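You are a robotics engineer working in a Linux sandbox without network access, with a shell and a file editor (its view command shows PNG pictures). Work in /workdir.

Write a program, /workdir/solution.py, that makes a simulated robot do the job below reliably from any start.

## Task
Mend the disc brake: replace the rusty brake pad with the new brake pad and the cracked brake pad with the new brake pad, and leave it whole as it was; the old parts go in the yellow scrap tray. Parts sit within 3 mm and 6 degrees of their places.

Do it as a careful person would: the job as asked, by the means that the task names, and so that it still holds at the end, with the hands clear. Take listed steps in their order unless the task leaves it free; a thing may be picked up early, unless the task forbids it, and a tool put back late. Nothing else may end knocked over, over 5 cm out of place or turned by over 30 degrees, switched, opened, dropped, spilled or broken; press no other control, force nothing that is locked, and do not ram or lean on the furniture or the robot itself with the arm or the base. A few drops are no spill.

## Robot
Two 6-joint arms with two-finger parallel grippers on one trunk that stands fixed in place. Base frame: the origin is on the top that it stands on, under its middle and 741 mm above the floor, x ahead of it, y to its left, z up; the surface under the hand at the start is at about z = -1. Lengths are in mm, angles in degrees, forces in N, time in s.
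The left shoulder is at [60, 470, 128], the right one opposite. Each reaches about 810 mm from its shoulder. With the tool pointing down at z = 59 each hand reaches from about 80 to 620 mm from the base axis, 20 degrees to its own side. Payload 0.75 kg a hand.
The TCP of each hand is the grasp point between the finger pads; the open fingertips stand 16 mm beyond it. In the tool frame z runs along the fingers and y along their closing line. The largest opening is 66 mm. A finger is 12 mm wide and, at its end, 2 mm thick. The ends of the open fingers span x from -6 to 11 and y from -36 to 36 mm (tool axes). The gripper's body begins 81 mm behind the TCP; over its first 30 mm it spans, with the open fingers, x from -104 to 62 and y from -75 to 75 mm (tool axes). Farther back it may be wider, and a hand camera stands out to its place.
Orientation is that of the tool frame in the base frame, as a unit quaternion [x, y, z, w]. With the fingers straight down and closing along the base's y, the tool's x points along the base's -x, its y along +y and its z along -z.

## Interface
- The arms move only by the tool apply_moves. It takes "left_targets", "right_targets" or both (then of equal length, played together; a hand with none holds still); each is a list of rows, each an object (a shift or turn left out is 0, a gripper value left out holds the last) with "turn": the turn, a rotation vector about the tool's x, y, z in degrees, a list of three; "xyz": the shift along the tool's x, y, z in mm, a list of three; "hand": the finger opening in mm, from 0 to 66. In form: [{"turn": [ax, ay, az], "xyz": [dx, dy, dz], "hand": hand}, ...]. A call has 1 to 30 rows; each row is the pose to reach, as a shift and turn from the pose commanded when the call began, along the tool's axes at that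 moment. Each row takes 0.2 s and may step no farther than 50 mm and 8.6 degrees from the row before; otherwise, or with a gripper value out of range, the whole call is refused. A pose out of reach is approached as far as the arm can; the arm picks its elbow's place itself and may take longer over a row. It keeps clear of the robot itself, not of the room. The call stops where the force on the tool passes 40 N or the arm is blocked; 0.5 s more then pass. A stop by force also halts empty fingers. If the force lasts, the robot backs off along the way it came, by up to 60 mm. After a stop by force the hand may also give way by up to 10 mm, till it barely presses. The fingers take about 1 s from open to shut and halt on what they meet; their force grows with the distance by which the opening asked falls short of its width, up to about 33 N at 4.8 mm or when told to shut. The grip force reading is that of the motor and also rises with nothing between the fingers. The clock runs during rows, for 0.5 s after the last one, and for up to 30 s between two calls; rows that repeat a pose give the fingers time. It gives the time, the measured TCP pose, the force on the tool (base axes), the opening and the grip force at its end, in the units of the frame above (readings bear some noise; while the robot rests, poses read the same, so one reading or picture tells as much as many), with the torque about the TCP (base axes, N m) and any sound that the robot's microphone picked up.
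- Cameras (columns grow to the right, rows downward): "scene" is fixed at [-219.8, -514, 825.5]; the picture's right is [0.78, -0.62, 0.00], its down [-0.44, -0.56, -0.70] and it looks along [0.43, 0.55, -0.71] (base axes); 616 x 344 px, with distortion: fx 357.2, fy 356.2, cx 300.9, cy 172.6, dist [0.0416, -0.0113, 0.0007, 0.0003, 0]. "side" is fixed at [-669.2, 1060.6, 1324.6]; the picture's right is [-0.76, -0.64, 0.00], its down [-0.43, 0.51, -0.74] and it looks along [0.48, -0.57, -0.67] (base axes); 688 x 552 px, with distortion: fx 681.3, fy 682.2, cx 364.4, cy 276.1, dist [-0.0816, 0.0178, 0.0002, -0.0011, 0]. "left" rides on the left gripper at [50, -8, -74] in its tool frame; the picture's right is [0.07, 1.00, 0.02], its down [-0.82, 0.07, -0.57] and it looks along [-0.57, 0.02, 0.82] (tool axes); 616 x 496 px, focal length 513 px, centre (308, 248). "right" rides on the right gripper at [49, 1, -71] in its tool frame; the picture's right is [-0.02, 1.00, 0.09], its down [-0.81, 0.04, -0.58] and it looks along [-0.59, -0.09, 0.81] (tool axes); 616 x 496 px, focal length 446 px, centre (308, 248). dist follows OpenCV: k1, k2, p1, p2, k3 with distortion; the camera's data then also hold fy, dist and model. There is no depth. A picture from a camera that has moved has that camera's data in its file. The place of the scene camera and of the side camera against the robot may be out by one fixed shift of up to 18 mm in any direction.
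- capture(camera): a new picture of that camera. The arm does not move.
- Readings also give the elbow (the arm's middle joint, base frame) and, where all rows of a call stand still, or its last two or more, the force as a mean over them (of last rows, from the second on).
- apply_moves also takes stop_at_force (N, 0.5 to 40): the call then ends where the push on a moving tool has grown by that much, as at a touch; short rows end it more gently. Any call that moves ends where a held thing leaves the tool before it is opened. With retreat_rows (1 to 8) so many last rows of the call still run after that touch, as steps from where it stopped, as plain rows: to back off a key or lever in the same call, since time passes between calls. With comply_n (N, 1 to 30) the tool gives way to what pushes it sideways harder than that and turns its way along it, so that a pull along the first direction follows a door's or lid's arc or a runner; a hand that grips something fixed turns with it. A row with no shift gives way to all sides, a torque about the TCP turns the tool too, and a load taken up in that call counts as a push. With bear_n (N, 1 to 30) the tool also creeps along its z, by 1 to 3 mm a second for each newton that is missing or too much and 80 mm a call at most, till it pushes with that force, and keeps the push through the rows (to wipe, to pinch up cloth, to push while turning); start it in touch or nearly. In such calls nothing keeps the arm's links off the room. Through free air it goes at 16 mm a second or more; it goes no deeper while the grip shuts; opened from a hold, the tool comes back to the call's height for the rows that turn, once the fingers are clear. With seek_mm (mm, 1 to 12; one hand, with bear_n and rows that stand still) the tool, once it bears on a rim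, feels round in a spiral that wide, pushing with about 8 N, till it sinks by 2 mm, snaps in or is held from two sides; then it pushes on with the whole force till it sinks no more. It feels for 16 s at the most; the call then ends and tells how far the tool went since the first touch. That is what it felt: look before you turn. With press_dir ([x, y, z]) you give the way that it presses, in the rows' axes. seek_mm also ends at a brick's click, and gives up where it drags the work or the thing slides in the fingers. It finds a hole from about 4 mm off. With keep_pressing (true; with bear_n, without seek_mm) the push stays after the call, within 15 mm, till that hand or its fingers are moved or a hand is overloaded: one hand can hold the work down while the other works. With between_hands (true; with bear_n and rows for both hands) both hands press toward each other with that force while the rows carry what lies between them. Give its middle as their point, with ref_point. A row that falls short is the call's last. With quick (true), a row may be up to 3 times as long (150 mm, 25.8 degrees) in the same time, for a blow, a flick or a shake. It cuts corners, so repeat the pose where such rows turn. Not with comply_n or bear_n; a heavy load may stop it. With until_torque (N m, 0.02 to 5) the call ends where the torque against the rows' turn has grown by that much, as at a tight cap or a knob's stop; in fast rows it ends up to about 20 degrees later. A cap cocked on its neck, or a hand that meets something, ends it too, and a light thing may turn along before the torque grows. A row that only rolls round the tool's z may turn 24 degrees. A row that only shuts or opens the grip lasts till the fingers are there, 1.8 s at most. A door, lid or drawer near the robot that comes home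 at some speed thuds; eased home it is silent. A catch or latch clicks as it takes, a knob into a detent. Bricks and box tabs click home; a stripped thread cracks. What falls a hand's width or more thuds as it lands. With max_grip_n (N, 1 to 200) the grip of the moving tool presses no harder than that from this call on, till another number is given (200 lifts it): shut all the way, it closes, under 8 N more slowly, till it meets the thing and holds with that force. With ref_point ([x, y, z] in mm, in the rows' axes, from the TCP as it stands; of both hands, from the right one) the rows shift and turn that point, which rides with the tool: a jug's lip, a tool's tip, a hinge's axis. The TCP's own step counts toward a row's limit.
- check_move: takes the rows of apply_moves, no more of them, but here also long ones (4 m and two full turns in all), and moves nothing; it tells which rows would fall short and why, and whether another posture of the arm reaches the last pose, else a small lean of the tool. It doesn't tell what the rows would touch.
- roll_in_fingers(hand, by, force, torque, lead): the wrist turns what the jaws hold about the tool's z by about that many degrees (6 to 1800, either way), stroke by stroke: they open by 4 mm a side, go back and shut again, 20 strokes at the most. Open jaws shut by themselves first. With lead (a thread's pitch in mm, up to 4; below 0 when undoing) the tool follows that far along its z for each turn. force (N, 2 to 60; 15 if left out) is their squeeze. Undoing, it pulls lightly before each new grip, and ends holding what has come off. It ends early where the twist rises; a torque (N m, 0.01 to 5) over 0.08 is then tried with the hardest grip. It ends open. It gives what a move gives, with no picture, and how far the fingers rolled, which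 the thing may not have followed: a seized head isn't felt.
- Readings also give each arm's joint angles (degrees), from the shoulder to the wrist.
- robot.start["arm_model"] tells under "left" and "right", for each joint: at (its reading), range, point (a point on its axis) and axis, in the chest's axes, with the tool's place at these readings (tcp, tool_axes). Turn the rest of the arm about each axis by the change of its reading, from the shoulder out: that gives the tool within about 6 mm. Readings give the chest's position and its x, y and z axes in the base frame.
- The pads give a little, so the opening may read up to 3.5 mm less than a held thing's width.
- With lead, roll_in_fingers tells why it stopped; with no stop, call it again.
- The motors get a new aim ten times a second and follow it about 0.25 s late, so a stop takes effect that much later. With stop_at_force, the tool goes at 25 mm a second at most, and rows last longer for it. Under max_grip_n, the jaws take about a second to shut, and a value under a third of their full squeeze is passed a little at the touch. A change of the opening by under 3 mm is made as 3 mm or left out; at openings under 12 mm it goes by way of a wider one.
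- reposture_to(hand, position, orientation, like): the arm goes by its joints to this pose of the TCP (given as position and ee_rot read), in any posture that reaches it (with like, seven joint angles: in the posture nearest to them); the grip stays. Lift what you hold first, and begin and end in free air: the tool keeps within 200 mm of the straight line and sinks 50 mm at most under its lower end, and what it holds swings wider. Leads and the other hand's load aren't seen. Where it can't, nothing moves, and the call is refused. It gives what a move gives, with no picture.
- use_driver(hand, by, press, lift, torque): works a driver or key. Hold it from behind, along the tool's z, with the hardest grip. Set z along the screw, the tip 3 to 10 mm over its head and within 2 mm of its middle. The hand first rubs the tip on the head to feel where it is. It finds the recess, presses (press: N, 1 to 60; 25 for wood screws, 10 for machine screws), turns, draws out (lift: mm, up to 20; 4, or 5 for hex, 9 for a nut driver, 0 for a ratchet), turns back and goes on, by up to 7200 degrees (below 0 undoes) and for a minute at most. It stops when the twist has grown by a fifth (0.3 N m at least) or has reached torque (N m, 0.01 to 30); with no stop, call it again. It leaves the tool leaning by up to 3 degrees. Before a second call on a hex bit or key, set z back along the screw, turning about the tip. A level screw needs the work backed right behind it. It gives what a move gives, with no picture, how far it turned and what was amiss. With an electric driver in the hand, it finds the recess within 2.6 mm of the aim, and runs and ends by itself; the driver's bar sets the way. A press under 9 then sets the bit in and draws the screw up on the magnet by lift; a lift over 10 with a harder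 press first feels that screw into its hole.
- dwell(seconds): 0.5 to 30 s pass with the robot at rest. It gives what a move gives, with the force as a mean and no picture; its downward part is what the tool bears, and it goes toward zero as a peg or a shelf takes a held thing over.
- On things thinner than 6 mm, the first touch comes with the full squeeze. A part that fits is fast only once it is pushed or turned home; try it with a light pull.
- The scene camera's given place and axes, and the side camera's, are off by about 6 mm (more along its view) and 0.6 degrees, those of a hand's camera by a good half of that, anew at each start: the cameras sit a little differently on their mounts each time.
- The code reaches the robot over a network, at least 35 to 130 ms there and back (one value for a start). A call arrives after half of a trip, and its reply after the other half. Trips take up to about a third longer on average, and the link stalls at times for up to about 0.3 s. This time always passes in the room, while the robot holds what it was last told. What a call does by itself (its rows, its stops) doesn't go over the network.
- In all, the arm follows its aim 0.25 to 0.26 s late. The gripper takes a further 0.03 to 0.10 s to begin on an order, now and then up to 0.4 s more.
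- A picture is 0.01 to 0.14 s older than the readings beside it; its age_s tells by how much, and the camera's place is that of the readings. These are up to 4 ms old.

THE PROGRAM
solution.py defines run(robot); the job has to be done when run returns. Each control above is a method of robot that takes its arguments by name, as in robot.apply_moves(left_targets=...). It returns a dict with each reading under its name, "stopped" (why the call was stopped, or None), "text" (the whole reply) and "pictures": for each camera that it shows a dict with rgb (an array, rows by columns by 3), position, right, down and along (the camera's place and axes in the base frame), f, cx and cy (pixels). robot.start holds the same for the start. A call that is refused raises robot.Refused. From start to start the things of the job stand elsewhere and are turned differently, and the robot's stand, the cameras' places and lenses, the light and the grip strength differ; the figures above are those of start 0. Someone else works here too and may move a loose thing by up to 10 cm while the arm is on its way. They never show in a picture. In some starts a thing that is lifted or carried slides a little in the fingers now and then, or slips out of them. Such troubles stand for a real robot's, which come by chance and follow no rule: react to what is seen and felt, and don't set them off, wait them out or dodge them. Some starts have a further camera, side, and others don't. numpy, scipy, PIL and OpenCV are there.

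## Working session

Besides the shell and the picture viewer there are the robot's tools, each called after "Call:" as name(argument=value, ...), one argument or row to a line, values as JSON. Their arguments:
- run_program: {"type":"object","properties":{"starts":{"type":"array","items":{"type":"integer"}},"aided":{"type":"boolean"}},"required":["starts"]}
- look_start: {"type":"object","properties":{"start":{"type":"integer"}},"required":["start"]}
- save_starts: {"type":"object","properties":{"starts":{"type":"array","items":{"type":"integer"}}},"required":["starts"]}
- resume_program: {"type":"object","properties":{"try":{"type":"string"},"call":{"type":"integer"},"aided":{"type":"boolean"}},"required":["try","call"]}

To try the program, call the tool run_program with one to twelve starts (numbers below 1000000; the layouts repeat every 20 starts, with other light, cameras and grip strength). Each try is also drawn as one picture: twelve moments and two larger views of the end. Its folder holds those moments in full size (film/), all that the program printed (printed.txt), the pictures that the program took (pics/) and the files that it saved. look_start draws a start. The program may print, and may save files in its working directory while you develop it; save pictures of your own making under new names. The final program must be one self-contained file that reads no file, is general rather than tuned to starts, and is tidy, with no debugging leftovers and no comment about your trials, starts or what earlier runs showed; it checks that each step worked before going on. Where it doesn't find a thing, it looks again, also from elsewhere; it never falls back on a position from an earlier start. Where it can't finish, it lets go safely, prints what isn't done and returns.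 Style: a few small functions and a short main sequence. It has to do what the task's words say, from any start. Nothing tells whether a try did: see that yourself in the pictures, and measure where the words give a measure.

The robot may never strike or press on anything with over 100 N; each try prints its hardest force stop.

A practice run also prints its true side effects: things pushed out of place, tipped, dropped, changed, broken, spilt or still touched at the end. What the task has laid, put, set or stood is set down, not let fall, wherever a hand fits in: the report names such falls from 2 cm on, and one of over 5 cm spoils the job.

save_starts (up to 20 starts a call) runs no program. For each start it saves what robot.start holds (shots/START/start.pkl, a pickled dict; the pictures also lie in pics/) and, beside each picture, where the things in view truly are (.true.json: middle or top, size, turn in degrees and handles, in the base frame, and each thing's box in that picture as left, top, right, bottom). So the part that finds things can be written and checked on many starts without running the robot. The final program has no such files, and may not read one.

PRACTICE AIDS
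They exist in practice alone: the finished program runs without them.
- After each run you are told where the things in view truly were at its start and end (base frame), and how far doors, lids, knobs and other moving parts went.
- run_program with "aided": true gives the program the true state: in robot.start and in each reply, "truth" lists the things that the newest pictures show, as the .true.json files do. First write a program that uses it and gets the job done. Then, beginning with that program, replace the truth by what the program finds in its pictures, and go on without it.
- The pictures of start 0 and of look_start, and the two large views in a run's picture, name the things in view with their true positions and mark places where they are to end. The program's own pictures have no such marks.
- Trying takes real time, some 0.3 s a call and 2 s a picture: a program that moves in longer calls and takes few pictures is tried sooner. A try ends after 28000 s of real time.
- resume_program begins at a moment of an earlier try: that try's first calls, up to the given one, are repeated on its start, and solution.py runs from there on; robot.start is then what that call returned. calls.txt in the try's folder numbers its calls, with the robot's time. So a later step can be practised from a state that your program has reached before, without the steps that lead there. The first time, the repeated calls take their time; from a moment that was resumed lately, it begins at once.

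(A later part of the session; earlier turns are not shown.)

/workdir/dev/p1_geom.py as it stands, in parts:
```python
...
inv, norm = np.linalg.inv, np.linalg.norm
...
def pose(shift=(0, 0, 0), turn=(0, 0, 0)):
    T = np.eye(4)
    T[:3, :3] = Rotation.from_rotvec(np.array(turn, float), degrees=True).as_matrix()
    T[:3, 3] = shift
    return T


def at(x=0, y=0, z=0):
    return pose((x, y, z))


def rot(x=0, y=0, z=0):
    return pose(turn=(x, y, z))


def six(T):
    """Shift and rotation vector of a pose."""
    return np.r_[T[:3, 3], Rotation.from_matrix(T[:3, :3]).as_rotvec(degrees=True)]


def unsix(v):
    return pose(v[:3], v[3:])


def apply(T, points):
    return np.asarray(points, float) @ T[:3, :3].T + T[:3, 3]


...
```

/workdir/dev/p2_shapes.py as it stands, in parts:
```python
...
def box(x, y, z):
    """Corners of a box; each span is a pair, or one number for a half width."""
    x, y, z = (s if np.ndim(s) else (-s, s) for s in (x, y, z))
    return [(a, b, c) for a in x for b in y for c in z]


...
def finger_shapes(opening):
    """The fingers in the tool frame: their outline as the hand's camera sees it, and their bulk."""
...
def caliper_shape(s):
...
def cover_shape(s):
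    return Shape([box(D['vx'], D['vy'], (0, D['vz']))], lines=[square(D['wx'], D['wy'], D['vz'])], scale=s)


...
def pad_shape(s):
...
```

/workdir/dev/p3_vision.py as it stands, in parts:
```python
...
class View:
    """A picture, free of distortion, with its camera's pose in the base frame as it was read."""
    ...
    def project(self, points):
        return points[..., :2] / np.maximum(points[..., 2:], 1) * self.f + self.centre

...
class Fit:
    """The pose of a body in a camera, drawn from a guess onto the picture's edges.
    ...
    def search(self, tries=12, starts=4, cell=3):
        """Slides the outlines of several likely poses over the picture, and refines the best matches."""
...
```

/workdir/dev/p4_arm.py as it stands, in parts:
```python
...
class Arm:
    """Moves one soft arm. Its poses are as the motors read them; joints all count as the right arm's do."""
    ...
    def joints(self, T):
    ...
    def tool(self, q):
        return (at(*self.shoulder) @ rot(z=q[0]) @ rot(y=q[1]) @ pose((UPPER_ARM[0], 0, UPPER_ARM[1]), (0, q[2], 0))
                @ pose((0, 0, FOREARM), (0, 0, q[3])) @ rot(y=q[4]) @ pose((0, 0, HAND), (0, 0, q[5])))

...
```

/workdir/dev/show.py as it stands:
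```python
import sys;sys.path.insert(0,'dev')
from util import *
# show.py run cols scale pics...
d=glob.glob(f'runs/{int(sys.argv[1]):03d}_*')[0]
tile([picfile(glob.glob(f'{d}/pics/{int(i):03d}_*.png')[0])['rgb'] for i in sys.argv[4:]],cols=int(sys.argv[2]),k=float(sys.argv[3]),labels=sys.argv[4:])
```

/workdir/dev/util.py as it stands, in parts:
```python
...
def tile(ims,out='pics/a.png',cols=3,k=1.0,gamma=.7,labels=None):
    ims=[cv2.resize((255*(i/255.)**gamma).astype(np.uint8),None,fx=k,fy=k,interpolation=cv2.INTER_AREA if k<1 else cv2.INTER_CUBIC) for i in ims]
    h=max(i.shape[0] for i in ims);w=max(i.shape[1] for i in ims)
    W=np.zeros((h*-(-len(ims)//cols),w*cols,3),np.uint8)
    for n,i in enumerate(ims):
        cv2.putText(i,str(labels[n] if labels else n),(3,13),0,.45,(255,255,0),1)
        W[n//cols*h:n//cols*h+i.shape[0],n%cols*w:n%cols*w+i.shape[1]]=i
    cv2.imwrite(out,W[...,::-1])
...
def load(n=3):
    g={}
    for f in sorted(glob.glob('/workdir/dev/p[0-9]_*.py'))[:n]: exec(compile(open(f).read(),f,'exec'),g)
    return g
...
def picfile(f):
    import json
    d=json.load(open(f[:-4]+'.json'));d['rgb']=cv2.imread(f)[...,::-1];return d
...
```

View /workdir/pics/b.png

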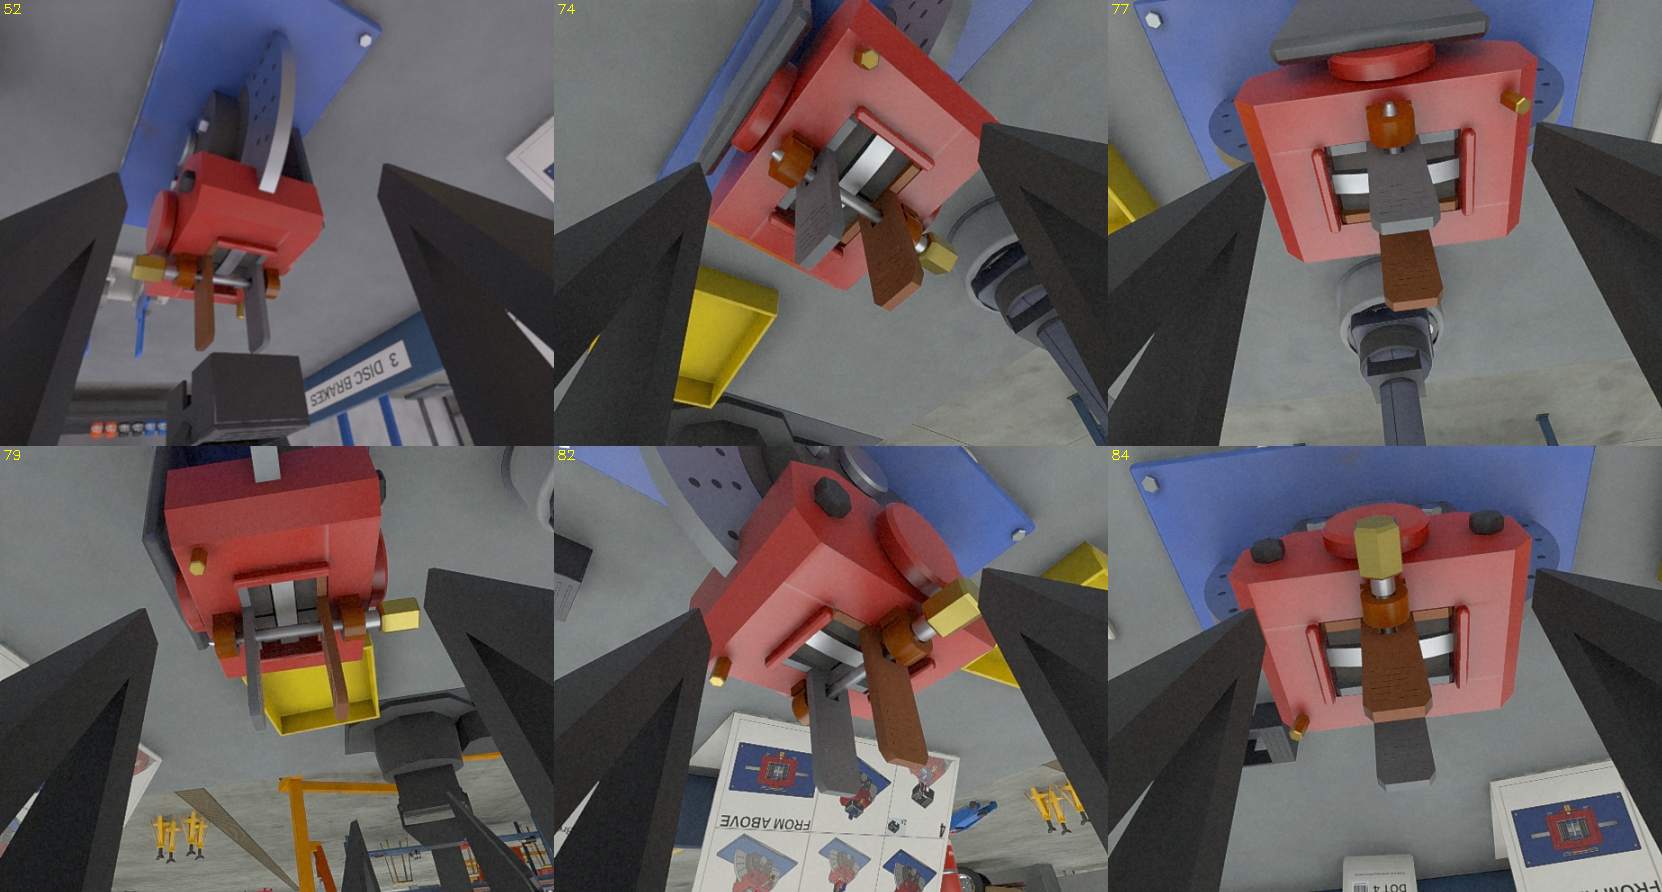

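View /workdir/pics/a.png

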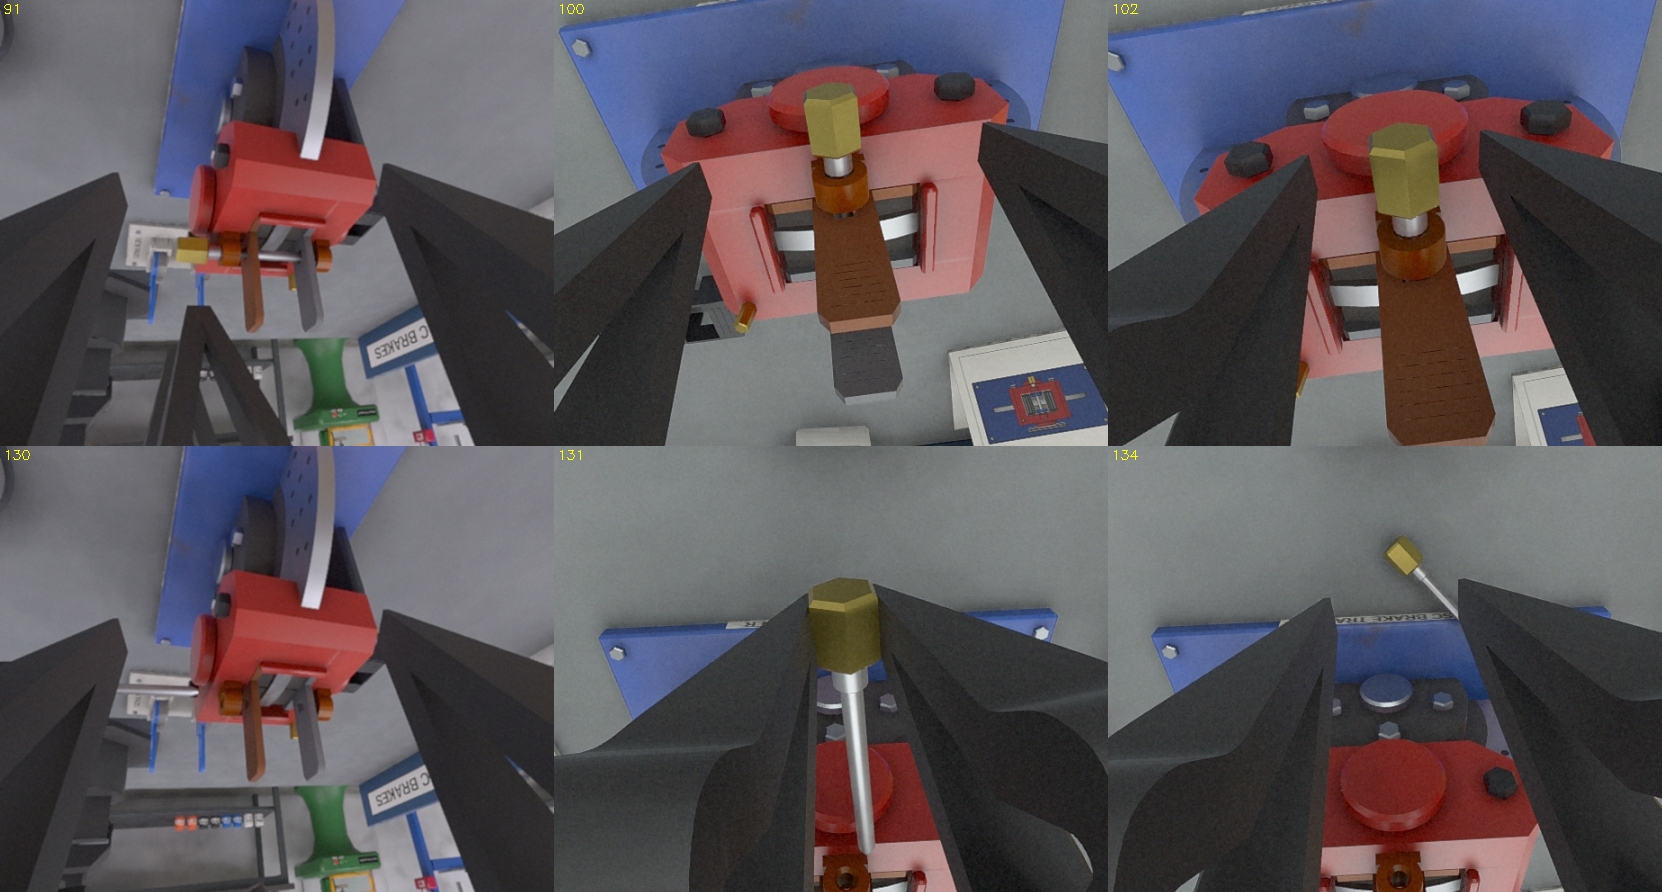

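```bash
cd /workdir && cat dev/t1.py; python3 -c "
import pickle,numpy as np
s=pickle.load(open('shots/7/start.pkl','rb'))
print(s['arm_model']['right']['range'],s['arm_model']['left']['range'])
for r in ('003','004','005','006','007'):
    L=pickle.load(open(f'runs/{r}_start7/log.pkl','rb'))
    print(r,[(e['n'],e.get('side','')[:1]) for e in L if e['name']=='look'])
"; cat runs/002_start19/pics/004_left.json; sed -n 1,12p runs/002_start19/calls.txt | cut -c1-200; head -c 1500 runs/002_start19/printed.txt
```

```text
import sys,time;sys.path.insert(0,'dev')
from util import *
globals().update(load())
L=pickle.load(open('runs/003_start7/log.pkl','rb'))
s=1.0
B=at(219.6,-26.4,135)@rot(z=-2)
parts=[(caliper_shape(s),at()),(cover_shape(s),at()),(pin_shape(s),at()),(pad_shape(s),at()),(pad_shape(s),rot(z=180))]
ims=[]
for l in L:
    if l['tag']!='view':continue
    v=View(l['pic']);H=inv(v.pose)@mk(l['p'],l['R']);t=time.time()
    ff=Fit(v,[(finger_shape(l['w']),at())],H,[3,3,3,.3,.3,.3],at()).search(1,2)
    scr=[(finger_shape(l['w'],1),ff.pose)]
    f=Fit(v,parts,inv(v.pose)@B,[7,7,7,2.5,2.5,2.5],H,scr).search()
    print(ff.change*ff.spread,round(ff.share,2),f.change*f.spread,round(f.share,2),f.count,round(time.time()-t,1))
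    ims.append(draw(v,[(parts,f.pose,scr),(ff.parts,ff.pose,())]))
tile(ims)
[[-175.0, 175.0], [-104.0, 70.0], [0.0, 0.0], [2.0, 178.0], [-175.0, 175.0], [-105.0, 126.0], [-175.0, 175.0]] [[-175.0, 175.0], [-104.0, 70.0], [0.0, 0.0], [2.0, 178.0], [-175.0, 175.0], [-105.0, 126.0], [-175.0, 175.0]]
{"position": [438.7, 415.9, 279.8], "right": [0.1141, 0.9932, -0.0235], "down": [0.4904, -0.0357, 0.8707], "along": [0.864, -0.1109, -0.4912], "f": 481.4, "cx": 308.0, "cy": 248.0, "age_s": 0.046}1 2.0 s apply_moves
2 2.1 s capture
3 3.8 s apply_moves
4 3.9 s capture
5 5.4 s apply_moves
6 5.5 s capture
7 6.9 s apply_moves
8 7.1 s capture
9 8.3 s apply_moves
10 8.4 s capture
11 9.9 s apply_moves
12 10.0 s capture
dict_keys(['stopped', 'text', 'time_s', 'left_position', 'left_ee_rot', 'left_force', 'left_wrist_torque', 'left_grip_width', 'left_grip_force', 'left_joint angles', 'left_elbow', 'right_position', 'right_ee_rot', 'right_force', 'right_wrist_torque', 'right_grip_width', 'right_grip_force', 'right_joint angles', 'right_elbow', 'chest position', 'chest axes', 'truth', 'pictures', 'arm_model'])
[{'name': 'new brake pad', 'centre': [277.0, -258.0, 46.0], 'size': [52.0, 13.0, 93.0], 'yaw': -90.0, 'tilt': 0, 'foot_top_z': [-1.0, 92.0]}, {'name': 'new brake pad', 'centre': [333.0, -258.0, 46.0], 'size': [52.0, 13.0, 93.0], 'yaw': -90.0, 'tilt': 0, 'foot_top_z': [-1.0, 92.0]}, {'name': 'pad pin', 'centre': [314.0, 2.0, 134.0], 'size': [14.0, 16.0, 96.0], 'yaw': -90.0, 'tilt': 90, 'foot_top_z': [126.0, 142.0]}, {'name': 'pad cover', 'centre': [325.0, 2.0, 141.0], 'size': [69.0, 46.0, 32.0], 'yaw': -90.0, 'tilt': 0, 'foot_top_z': [125.0, 157.0]}, {'name': 'rusty brake pad', 'centre': [312.0, 2.0, 132.0], 'size': [52.0, 13.0, 93.0], 'yaw': -90.0, 'tilt': 0, 'foot_top_z': [86.0, 178.0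]}, {'name': 'cracked brake pad', 'centre': [337.0, 2.0, 132.0], 'size': [52.0, 13.0, 93.0], 'yaw': 90.0, 'tilt': 0, 'foot_top_z': [86.0, 178.0]}, {'name': 'yellow scrap tray', 'top': [295.0, 290.0, -4.0], 'size': [154.0, 138.0], 'yaw': -95.0}, {'name': 'scrap tray', 'centre': [295.0, 290.0, 10.0], 'size': [166.0, 150.0, 37.0], 'yaw': -95.0, 'tilt': 0, 'foot_top_z': [-8.0, 29.0]}, {'name': 'leaflet', 'centreTraceback (most recent call last):
  File "<string>", line 7, in <module>
    print(r,[(e['n'],e.get('side','')[:1]) for e in L if e['name']=='look'])
                                                         ~^^^^^^^^
KeyError: 'name'
```

```bash
cd /workdir && python3 dev/show.py 2 5 0.53 2 4 7 9 11 13 16 19 22 24 26 29 31 33 36 40 42 45 47 49
cat > dev/t5.py <<'E'
import sys,time;sys.path.insert(0,'dev')
from util import *
globals().update(load(4))
from scipy.optimize import least_squares
class Rb: pass
def study(run,st,side,B,s,nums,cover):
    r=Rb();r.start=pickle.load(open(f'shots/{st}/start.pkl','rb'));A=Arm(r,side)
    v=View(r.start['pictures'][side]);H=inv(v.pose)@A.pose
    mount=Fit(v,[(finger_shapes(A.opening)[0],at())],H,[2,2,4,.25,.25,.25],at()).search().pose
    data=[]
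    for rn,n in nums:
        v=View(picfile(glob.glob(f'runs/{rn:03d}*/pics/{n:03d}_{side}.png')[0]));T=v.pose@H
        parts=[(caliper_shape(s),at()),(pad_shape(s),at()),(pad_shape(s),rot(z=180))]+([(cover_shape(s),at())] if rn<4 else [])
        f=Fit(v,parts,mount@inv(T)@B,[7,7,7,3,3,3],mount,[(finger_shapes(66)[1],mount)]).search()
        true=B@inv(f.pose)@mount
        print(rn,n,round(f.share,2),f.count,A.joints(T).round(),(true-T)[:3,3],six(true@inv(T))[3:])
        if f.share>.55 and f.count>150:data.append((A.joints(T),true))
    def res(x):
        out=[]
        for q,true in data:
            P=A.tool(q+x[:6])@unsix(x[6:12]);Q=B@at(*x[12:15])@rot(z=x[15])@inv(B)@true
            out+=list((P-Q)[:3,3])+list(3*six(P@inv(Q))[3:])
        return np.r_[out,x[:6]/3,x[6:9]/1,x[9:12]/.3,x[12:15]/1,x[15]/.5]
    o=least_squares(res,np.zeros(16));print(o.x);print(o.fun[:-16].reshape(-1,6)/[1,1,1,3,3,3])
study(3,7,'right',at(219.6,-26.4,135)@rot(z=-2),1,[(3,n) for n in (4,6,9,11,13,16,18,21)]+[(4,n) for n in (74,77,79,82,84)],0)
study(2,19,'right',at(324.5,2,124.5),.971,[(2,n) for n in (19,22,24,26,29,31,33,36)],0)
E
python3 dev/t5.py
```

```text
3 4 0.89 1218 [ 72.  23.  57.  -0. 100.  73.] [-6.8  -0.19  6.04] [ 3.    3.52 -0.02]
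3 6 0.85 1090 [ 72.  25.  54.  -1. 102. 118.] [-6.4   0.3   5.84] [2.96 3.49 0.14]
3 9 0.8 999 [ 95.  21.  80. -40.  87. 102.] [-7.67 -4.78 -4.47] [ 1.01  4.53 -0.84]
3 11 0.76 1005 [ 86.  -5. 110. -31.  52.  57.] [-6.59 -4.97  0.68] [ 1.78  4.07 -1.22]
3 13 0.81 724 [ 55. -13. 128.  45.  33. -65.] [ 4.94 -3.53  9.37] [ 3.05  2.16 -3.12]
3 16 0.81 778 [ 50.  13.  84.  30.  81. -86.] [ 0.73  1.29 11.46] [ 3.95  2.64 -1.65]
3 18 0.93 1061 [  68.   26.   55.   -0.  100. -110.] [-4.73  0.62  5.81] [ 3.02  3.65 -0.1 ]
3 21 0.87 638 [ 71.  29.  49.  -0. 102. -17.] [-5.27 -0.42  5.93] [2.99 3.73 0.03]
4 74 0.69 1279 [ 67.  21.  65.  -5.  96. -67.] [-5.33  0.08  3.94] [ 3.12  3.44 -0.38]
4 77 0.77 1163 [  67.   29.   52.   -4.  101. -112.] [-4.29  0.38  4.38] [ 3.    3.37 -0.06]
4 79 0.74 1100 [ 64.  -4. 100.   4.  67. -26.] [-5.68 -0.07  6.43] [ 3.46  2.99 -1.23]
4 82 0.68 1234 [ 81.   1. 100. -17.  67.  41.] [-8.33 -2.76  2.27] [ 2.25  4.04 -0.77]
4 84 0.74 1176 [77. 22. 64. -5. 95. 78.] [-7.59  0.04  4.42] [ 2.65  3.82 -0.3 ]
[-1.08 -0.78  0.38  4.31 -1.14 -0.32  0.95  0.08 -1.36 -0.16 -0.08 -0.    0.88  2.9   0.24 -0.07]
[[-0.18  0.81  0.03  0.01 -0.09  0.01]
 [-0.04  0.91  0.29 -0.07 -0.15 -0.03]
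 [ 1.62 -0.48 -0.69 -0.11 -0.15  0.02]
 [ 0.46 -0.38 -1.41 -0.02  0.02 -0.03]
 [-0.04  0.28 -0.29  0.07 -0.06 -0.11]
 [-0.95  0.55  0.71 -0.1  -0.26 -0.06]
 [ 0.1   0.19  0.31 -0.1  -0.24  0.08]
 [-0.28  0.08  0.33 -0.02 -0.12  0.12]
 [-0.16  0.29  0.66 -0.03  0.04  0.09]
 [-0.05  0.53  0.84 -0.05 -0.01  0.12]
 [ 0.08  0.05  0.   -0.11  0.21 -0.01]
 [ 0.44 -0.09 -0.88 -0.01 -0.05 -0.37]
 [-0.01  0.12  0.33 -0.03 -0.05 -0.04]]
2 19 0.89 1482 [ 63.  47.  14.  -0. 119.  63.] [ 0.08 -3.49  2.4 ] [ 1.28  2.3  -0.66]
2 22 0.9 1478 [ 63.  48.  13.   0. 119.  63.] [ 0.2  -3.31  2.65] [ 1.33  2.28 -0.65]
2 24 0.84 1126 [ 77.  19.  76. -29.  80.  36.] [-0.92 -5.26 -2.15] [ 1.52  2.78 -2.23]
2 26 0.8 1185 [ 74.  19.  76. -29.  79. -13.] [-0.84 -5.18 -1.98] [ 1.49  2.96 -2.24]
2 29 0.82 960 [ 60.  -3. 115. -15.  29. -28.] [ 2.36 -4.88 -0.37] [ 1.72  3.06 -2.69]
2 31 0.85 1329 [ 76.  51.  18. -38. 120. -25.] [ 0.6  -4.34 -2.16] [ 1.35  2.7  -1.36]
2 33 0.85 981 [ 68.  14.  83. -26.  64. -62.] [-0.11 -4.97 -1.48] [ 1.46  3.08 -2.37]
2 36 0.91 983 [  68.   18.   75.  -25.   68. -109.] [ 0.28 -4.83 -1.62] [ 1.3   3.01 -2.18]
[-1.1  -0.34 -0.04  2.86  0.53  1.15  0.12  0.27  0.17 -0.26 -0.11  0.01  0.24  0.65  0.42 -0.23]
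[[-0.32  0.18  0.45 -0.05 -0.12  0.02]
 [-0.42 -0.03  0.26 -0.1  -0.1   0.02]
 [ 0.23  0.2  -0.26 -0.17  0.08 -0.02]
 [-0.    0.06 -0.38 -0.11  0.01 -0.06]
 [ 0.22 -0.03  0.41  0.01  0.06 -0.07]
 [ 0.6   0.49  0.   -0.05 -0.15  0.22]
 [ 0.02 -0.13 -0.21 -0.03  0.   -0.08]
 [-0.09 -0.07  0.15  0.01 -0.03 -0.12]]
```

View /workdir/pics/a.png

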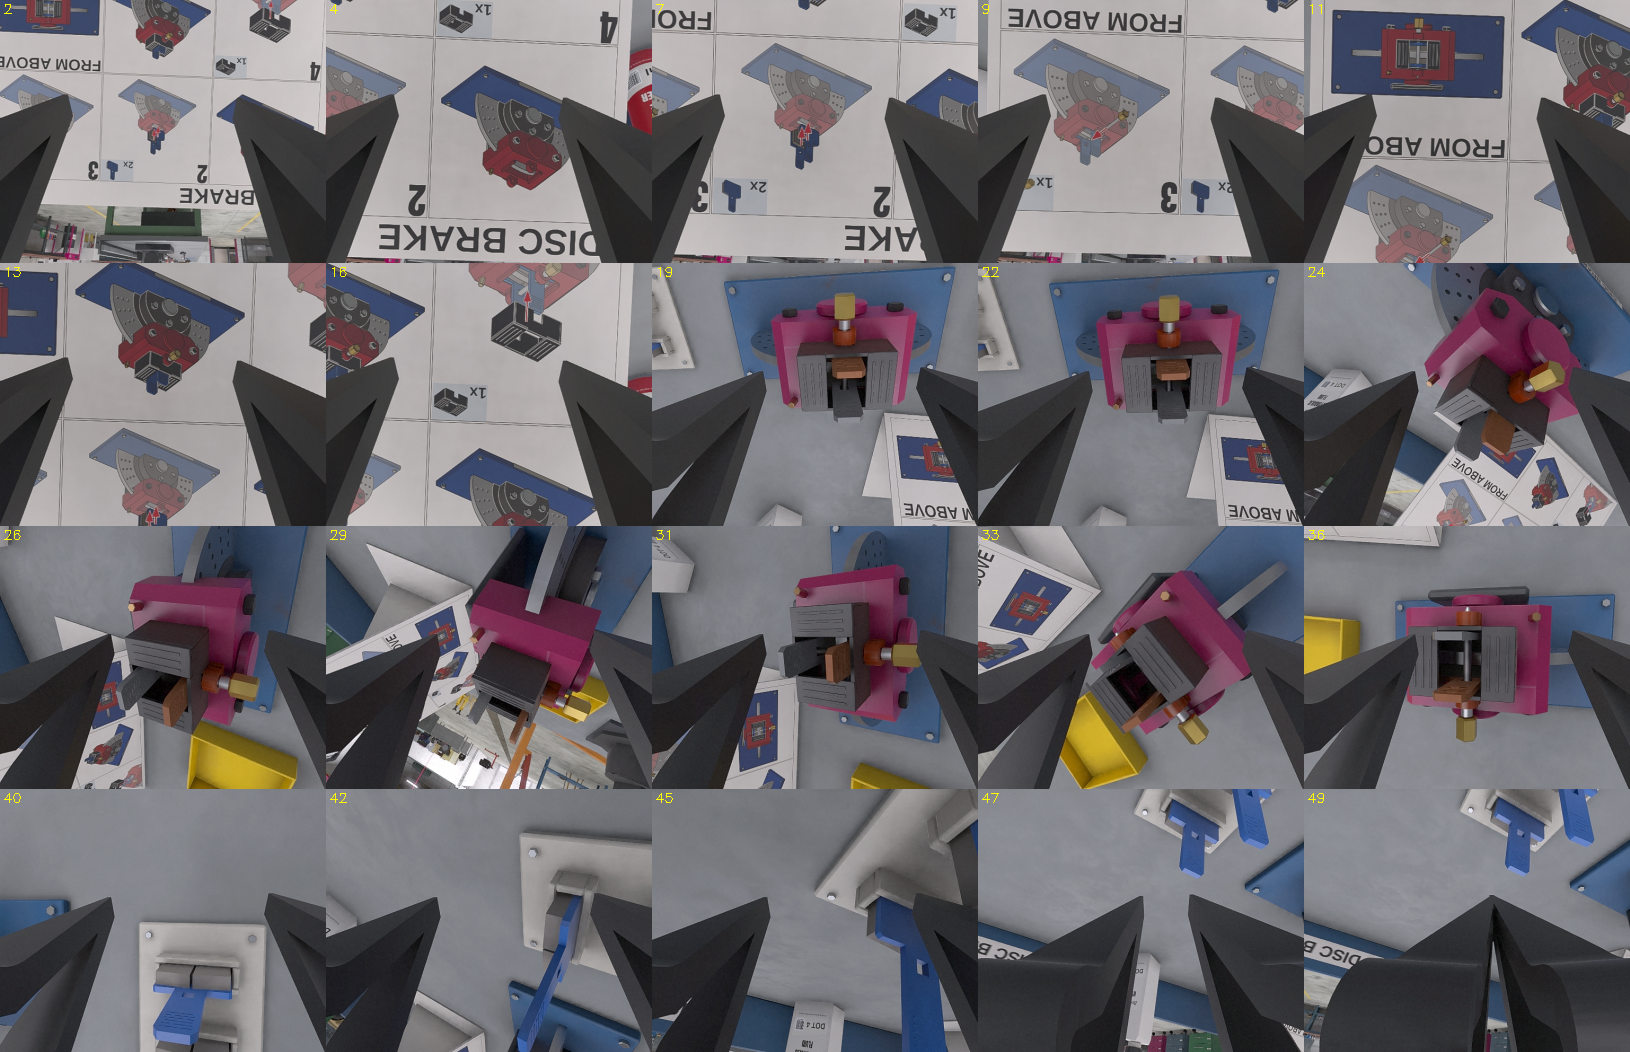

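```bash
cd /workdir && python3 - <<'E'
import sys;sys.path.insert(0,'dev')
from util import *
import json
globals().update(load(4))
for st in range(20):
    th={}
    for f in glob.glob(f'shots/{st}/pics/*.true.json'):
        for t in json.load(open(f))['things']: th.setdefault(t['name'],{})[tuple(t.get('centre',t.get('top')))]=t
    g=lambda n:list(th.get(n,{0:dict(centre=[0,0,0],yaw=0,size=[0,0,0])}).values())
    c=g('pad cover')[0];l=g('leaflet')[0];t=g('scrap tray')[0]
    p=np.array(c['centre'][:2]);L=at(*l['centre'])@rot(z=l['yaw']);cs=apply(L,box(l['size'][0]/2,l['size'][1]/2,(0,)))[:,:2]
    near=cs[norm(cs-p,axis=1).argmin()]
    print(st,p.astype(int),int(c['yaw']+90),'dR,dL',int(norm(p-(60,-470))),int(norm(p-(60,470))),'leaf',near.astype(int),int(l['yaw']),'tray',np.int_(t['centre'][:2]),int(t['yaw']),'pads',[(*np.int_(q['centre'][:2]).tolist(),int(q['yaw'])) for q in g('new brake pad')])
s=pickle.load(open('shots/0/start.pkl','rb'))
ims=[]
for cam in('scene','side'):
    v=View(s['pictures'][cam]);im=v.rgb.copy()
    for a,col in((0,(0,255,0)),(20,(255,0,0))):
        for z in range(0,500,50):
            u=v.project(apply(inv(v.pose),(-max(z-50,0)*np.tan(np.radians(a)),0,z)));cv2.circle(im,tuple(np.int_(u).tolist()),2,col,-1)
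    ims.append(im)
tile(ims,cols=2,k=1.2)
E
```

```text
0 [167  -9] 11 dR,dL 473 490 leaf [322 181] -80 tray [112 254] -76 pads [(168, -274, -79), (224, -263, -79)]
1 [237 -26] 10 dR,dL 477 526 leaf [391  12] -76 tray [187 246] -79 pads [(237, -290, -80), (268, -265, -85)]
2 [ 231 -100] -15 dR,dL 407 595 leaf [452 -58] -103 tray [270 185] -110 pads [(118, -339, -105), (172, -353, -105)]
3 [313  27] 4 dR,dL 557 510 leaf [0 0] 0 tray [292 294] -94 pads [(281, -236, -86), (339, -232, -86)]
4 [274   1] -13 dR,dL 517 515 leaf [446  18] -99 tray [339 255] -114 pads [(167, -241, -103), (249, -254, -111)]
5 [ 265 -109] -9 dR,dL 415 614 leaf [0 0] 0 tray [294 150] -103 pads [(176, -358, -99), (233, -368, -99)]
6 [259  16] 14 dR,dL 525 495 leaf [504 104] -72 tray [181 295] -72 pads [(275, -248, -76), (330, -235, -76)]
7 [220 -26] -2 dR,dL 471 521 leaf [507  56] -87 tray [205 268] -84 pads [(160, -284, -92), (218, -286, -92)]
8 [322  34] 7 dR,dL 568 508 leaf [408 181] -91 tray [261 312] -79 pads [(304, -230, -83), (364, -223, -83)]
9 [285  10] -7 dR,dL 530 512 leaf [0 0] 0 tray [309 304] -97 pads [(206, -242, -97), (264, -249, -97)]
10 [203   6] 8 dR,dL 497 485 leaf [449 182] -77 tray [172 268] -91 pads [(191, -258, -82), (249, -250, -82)]
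11 [309 -65] -3 dR,dL 475 590 leaf [0 0] 0 tray [308 229] -93 pads [(246, -322, -93), (304, -326, -93)]
12 [256 -30] -13 dR,dL 481 537 leaf [0 0] 0 tray [314 250] -96 pads [(148, -272, -103), (205, -285, -103)]
13 [312  44] 11 dR,dL 572 494 leaf [592  86] -62 tray [259 305] -86 pads [(315, -220, -79), (372, -209, -79)]
14 [201  -5] 3 dR,dL 485 495 leaf [319  66] -84 tray [189 274] -82 pads [(168, -267, -87), (203, -270, -85)]
15 [299 -17] 10 dR,dL 512 542 leaf [434  -7] -87 tray [255 251] -68 pads [(274, -280, -76), (352, -272, -80)]
16 [272  -1] -11 dR,dL 514 516 leaf [388  33] -108 tray [319 286] -104 pads [(173, -246, -101), (209, -256, -101)]
17 [335  -6] 3 dR,dL 539 549 leaf [0 0] 0 tray [326 263] -77 pads [(302, -268, -87), (360, -264, -87)]
18 [ 262 -118] -4 dR,dL 405 621 leaf [0 0] 0 tray [283 164] -104 pads [(195, -373, -94), (230, -392, -96)]
19 [325   2] 0 dR,dL 541 537 leaf [456  76] -98 tray [295 290] -95 pads [(277, -258, -90), (333, -258, -90)]
```

View /workdir/pics/a.png

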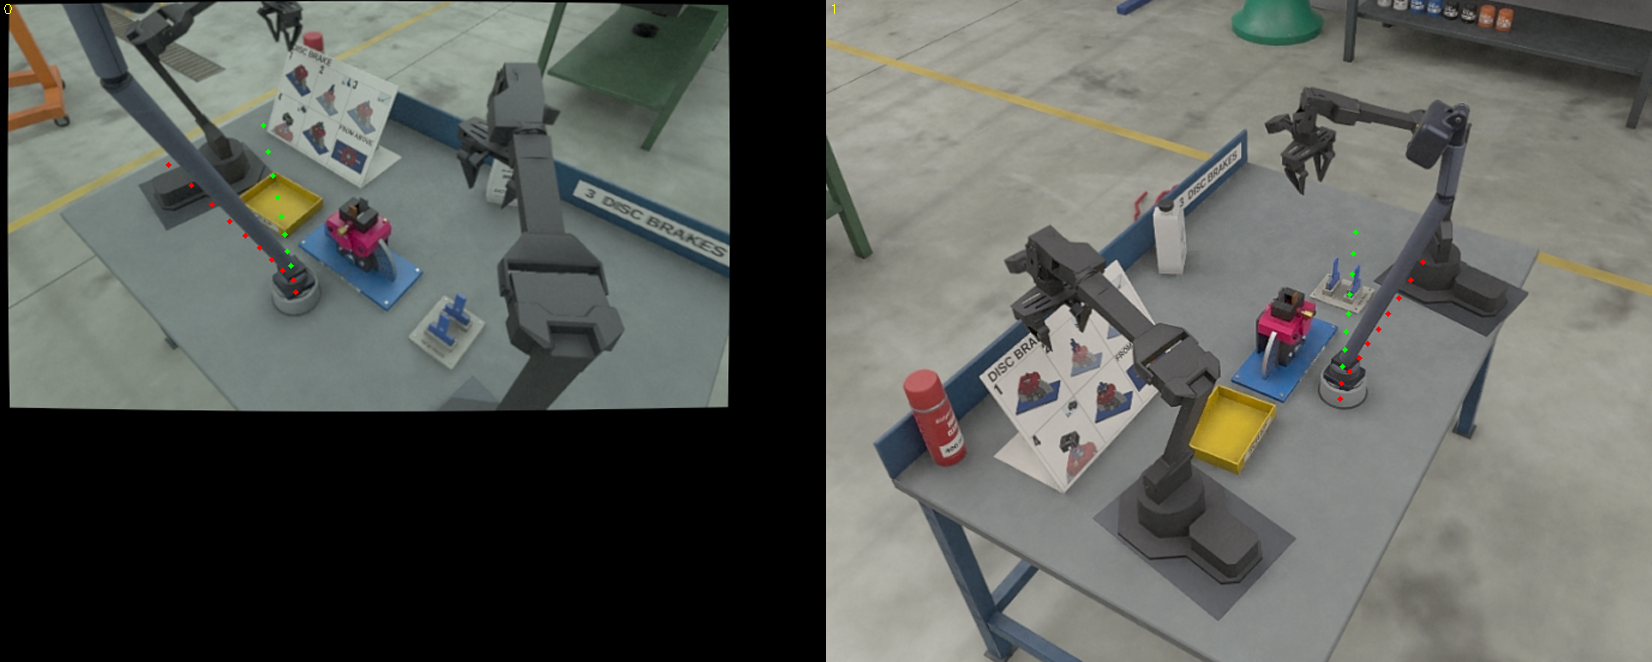

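```bash
cd /workdir && python3 - <<'E'
import sys;sys.path.insert(0,'dev')
from util import *
P=lambda r,n:picfile(glob.glob(f'runs/{r:03d}*/pics/{n:03d}_*.png')[0])['rgb']
ims=[P(2,40)[266:496,250:480],P(2,42)[130:360,340:570],P(2,45)[140:370,350:580],cv2.resize(P(2,47)[0:170,330:500],(230,230),interpolation=cv2.INTER_CUBIC),cv2.resize(P(7,131)[381:496,265:380],(230,230),interpolation=cv2.INTER_CUBIC),P(4,79)[100:330,210:440]]
tile(ims,cols=3,k=2.2)
E
```

```text
(no output)
```

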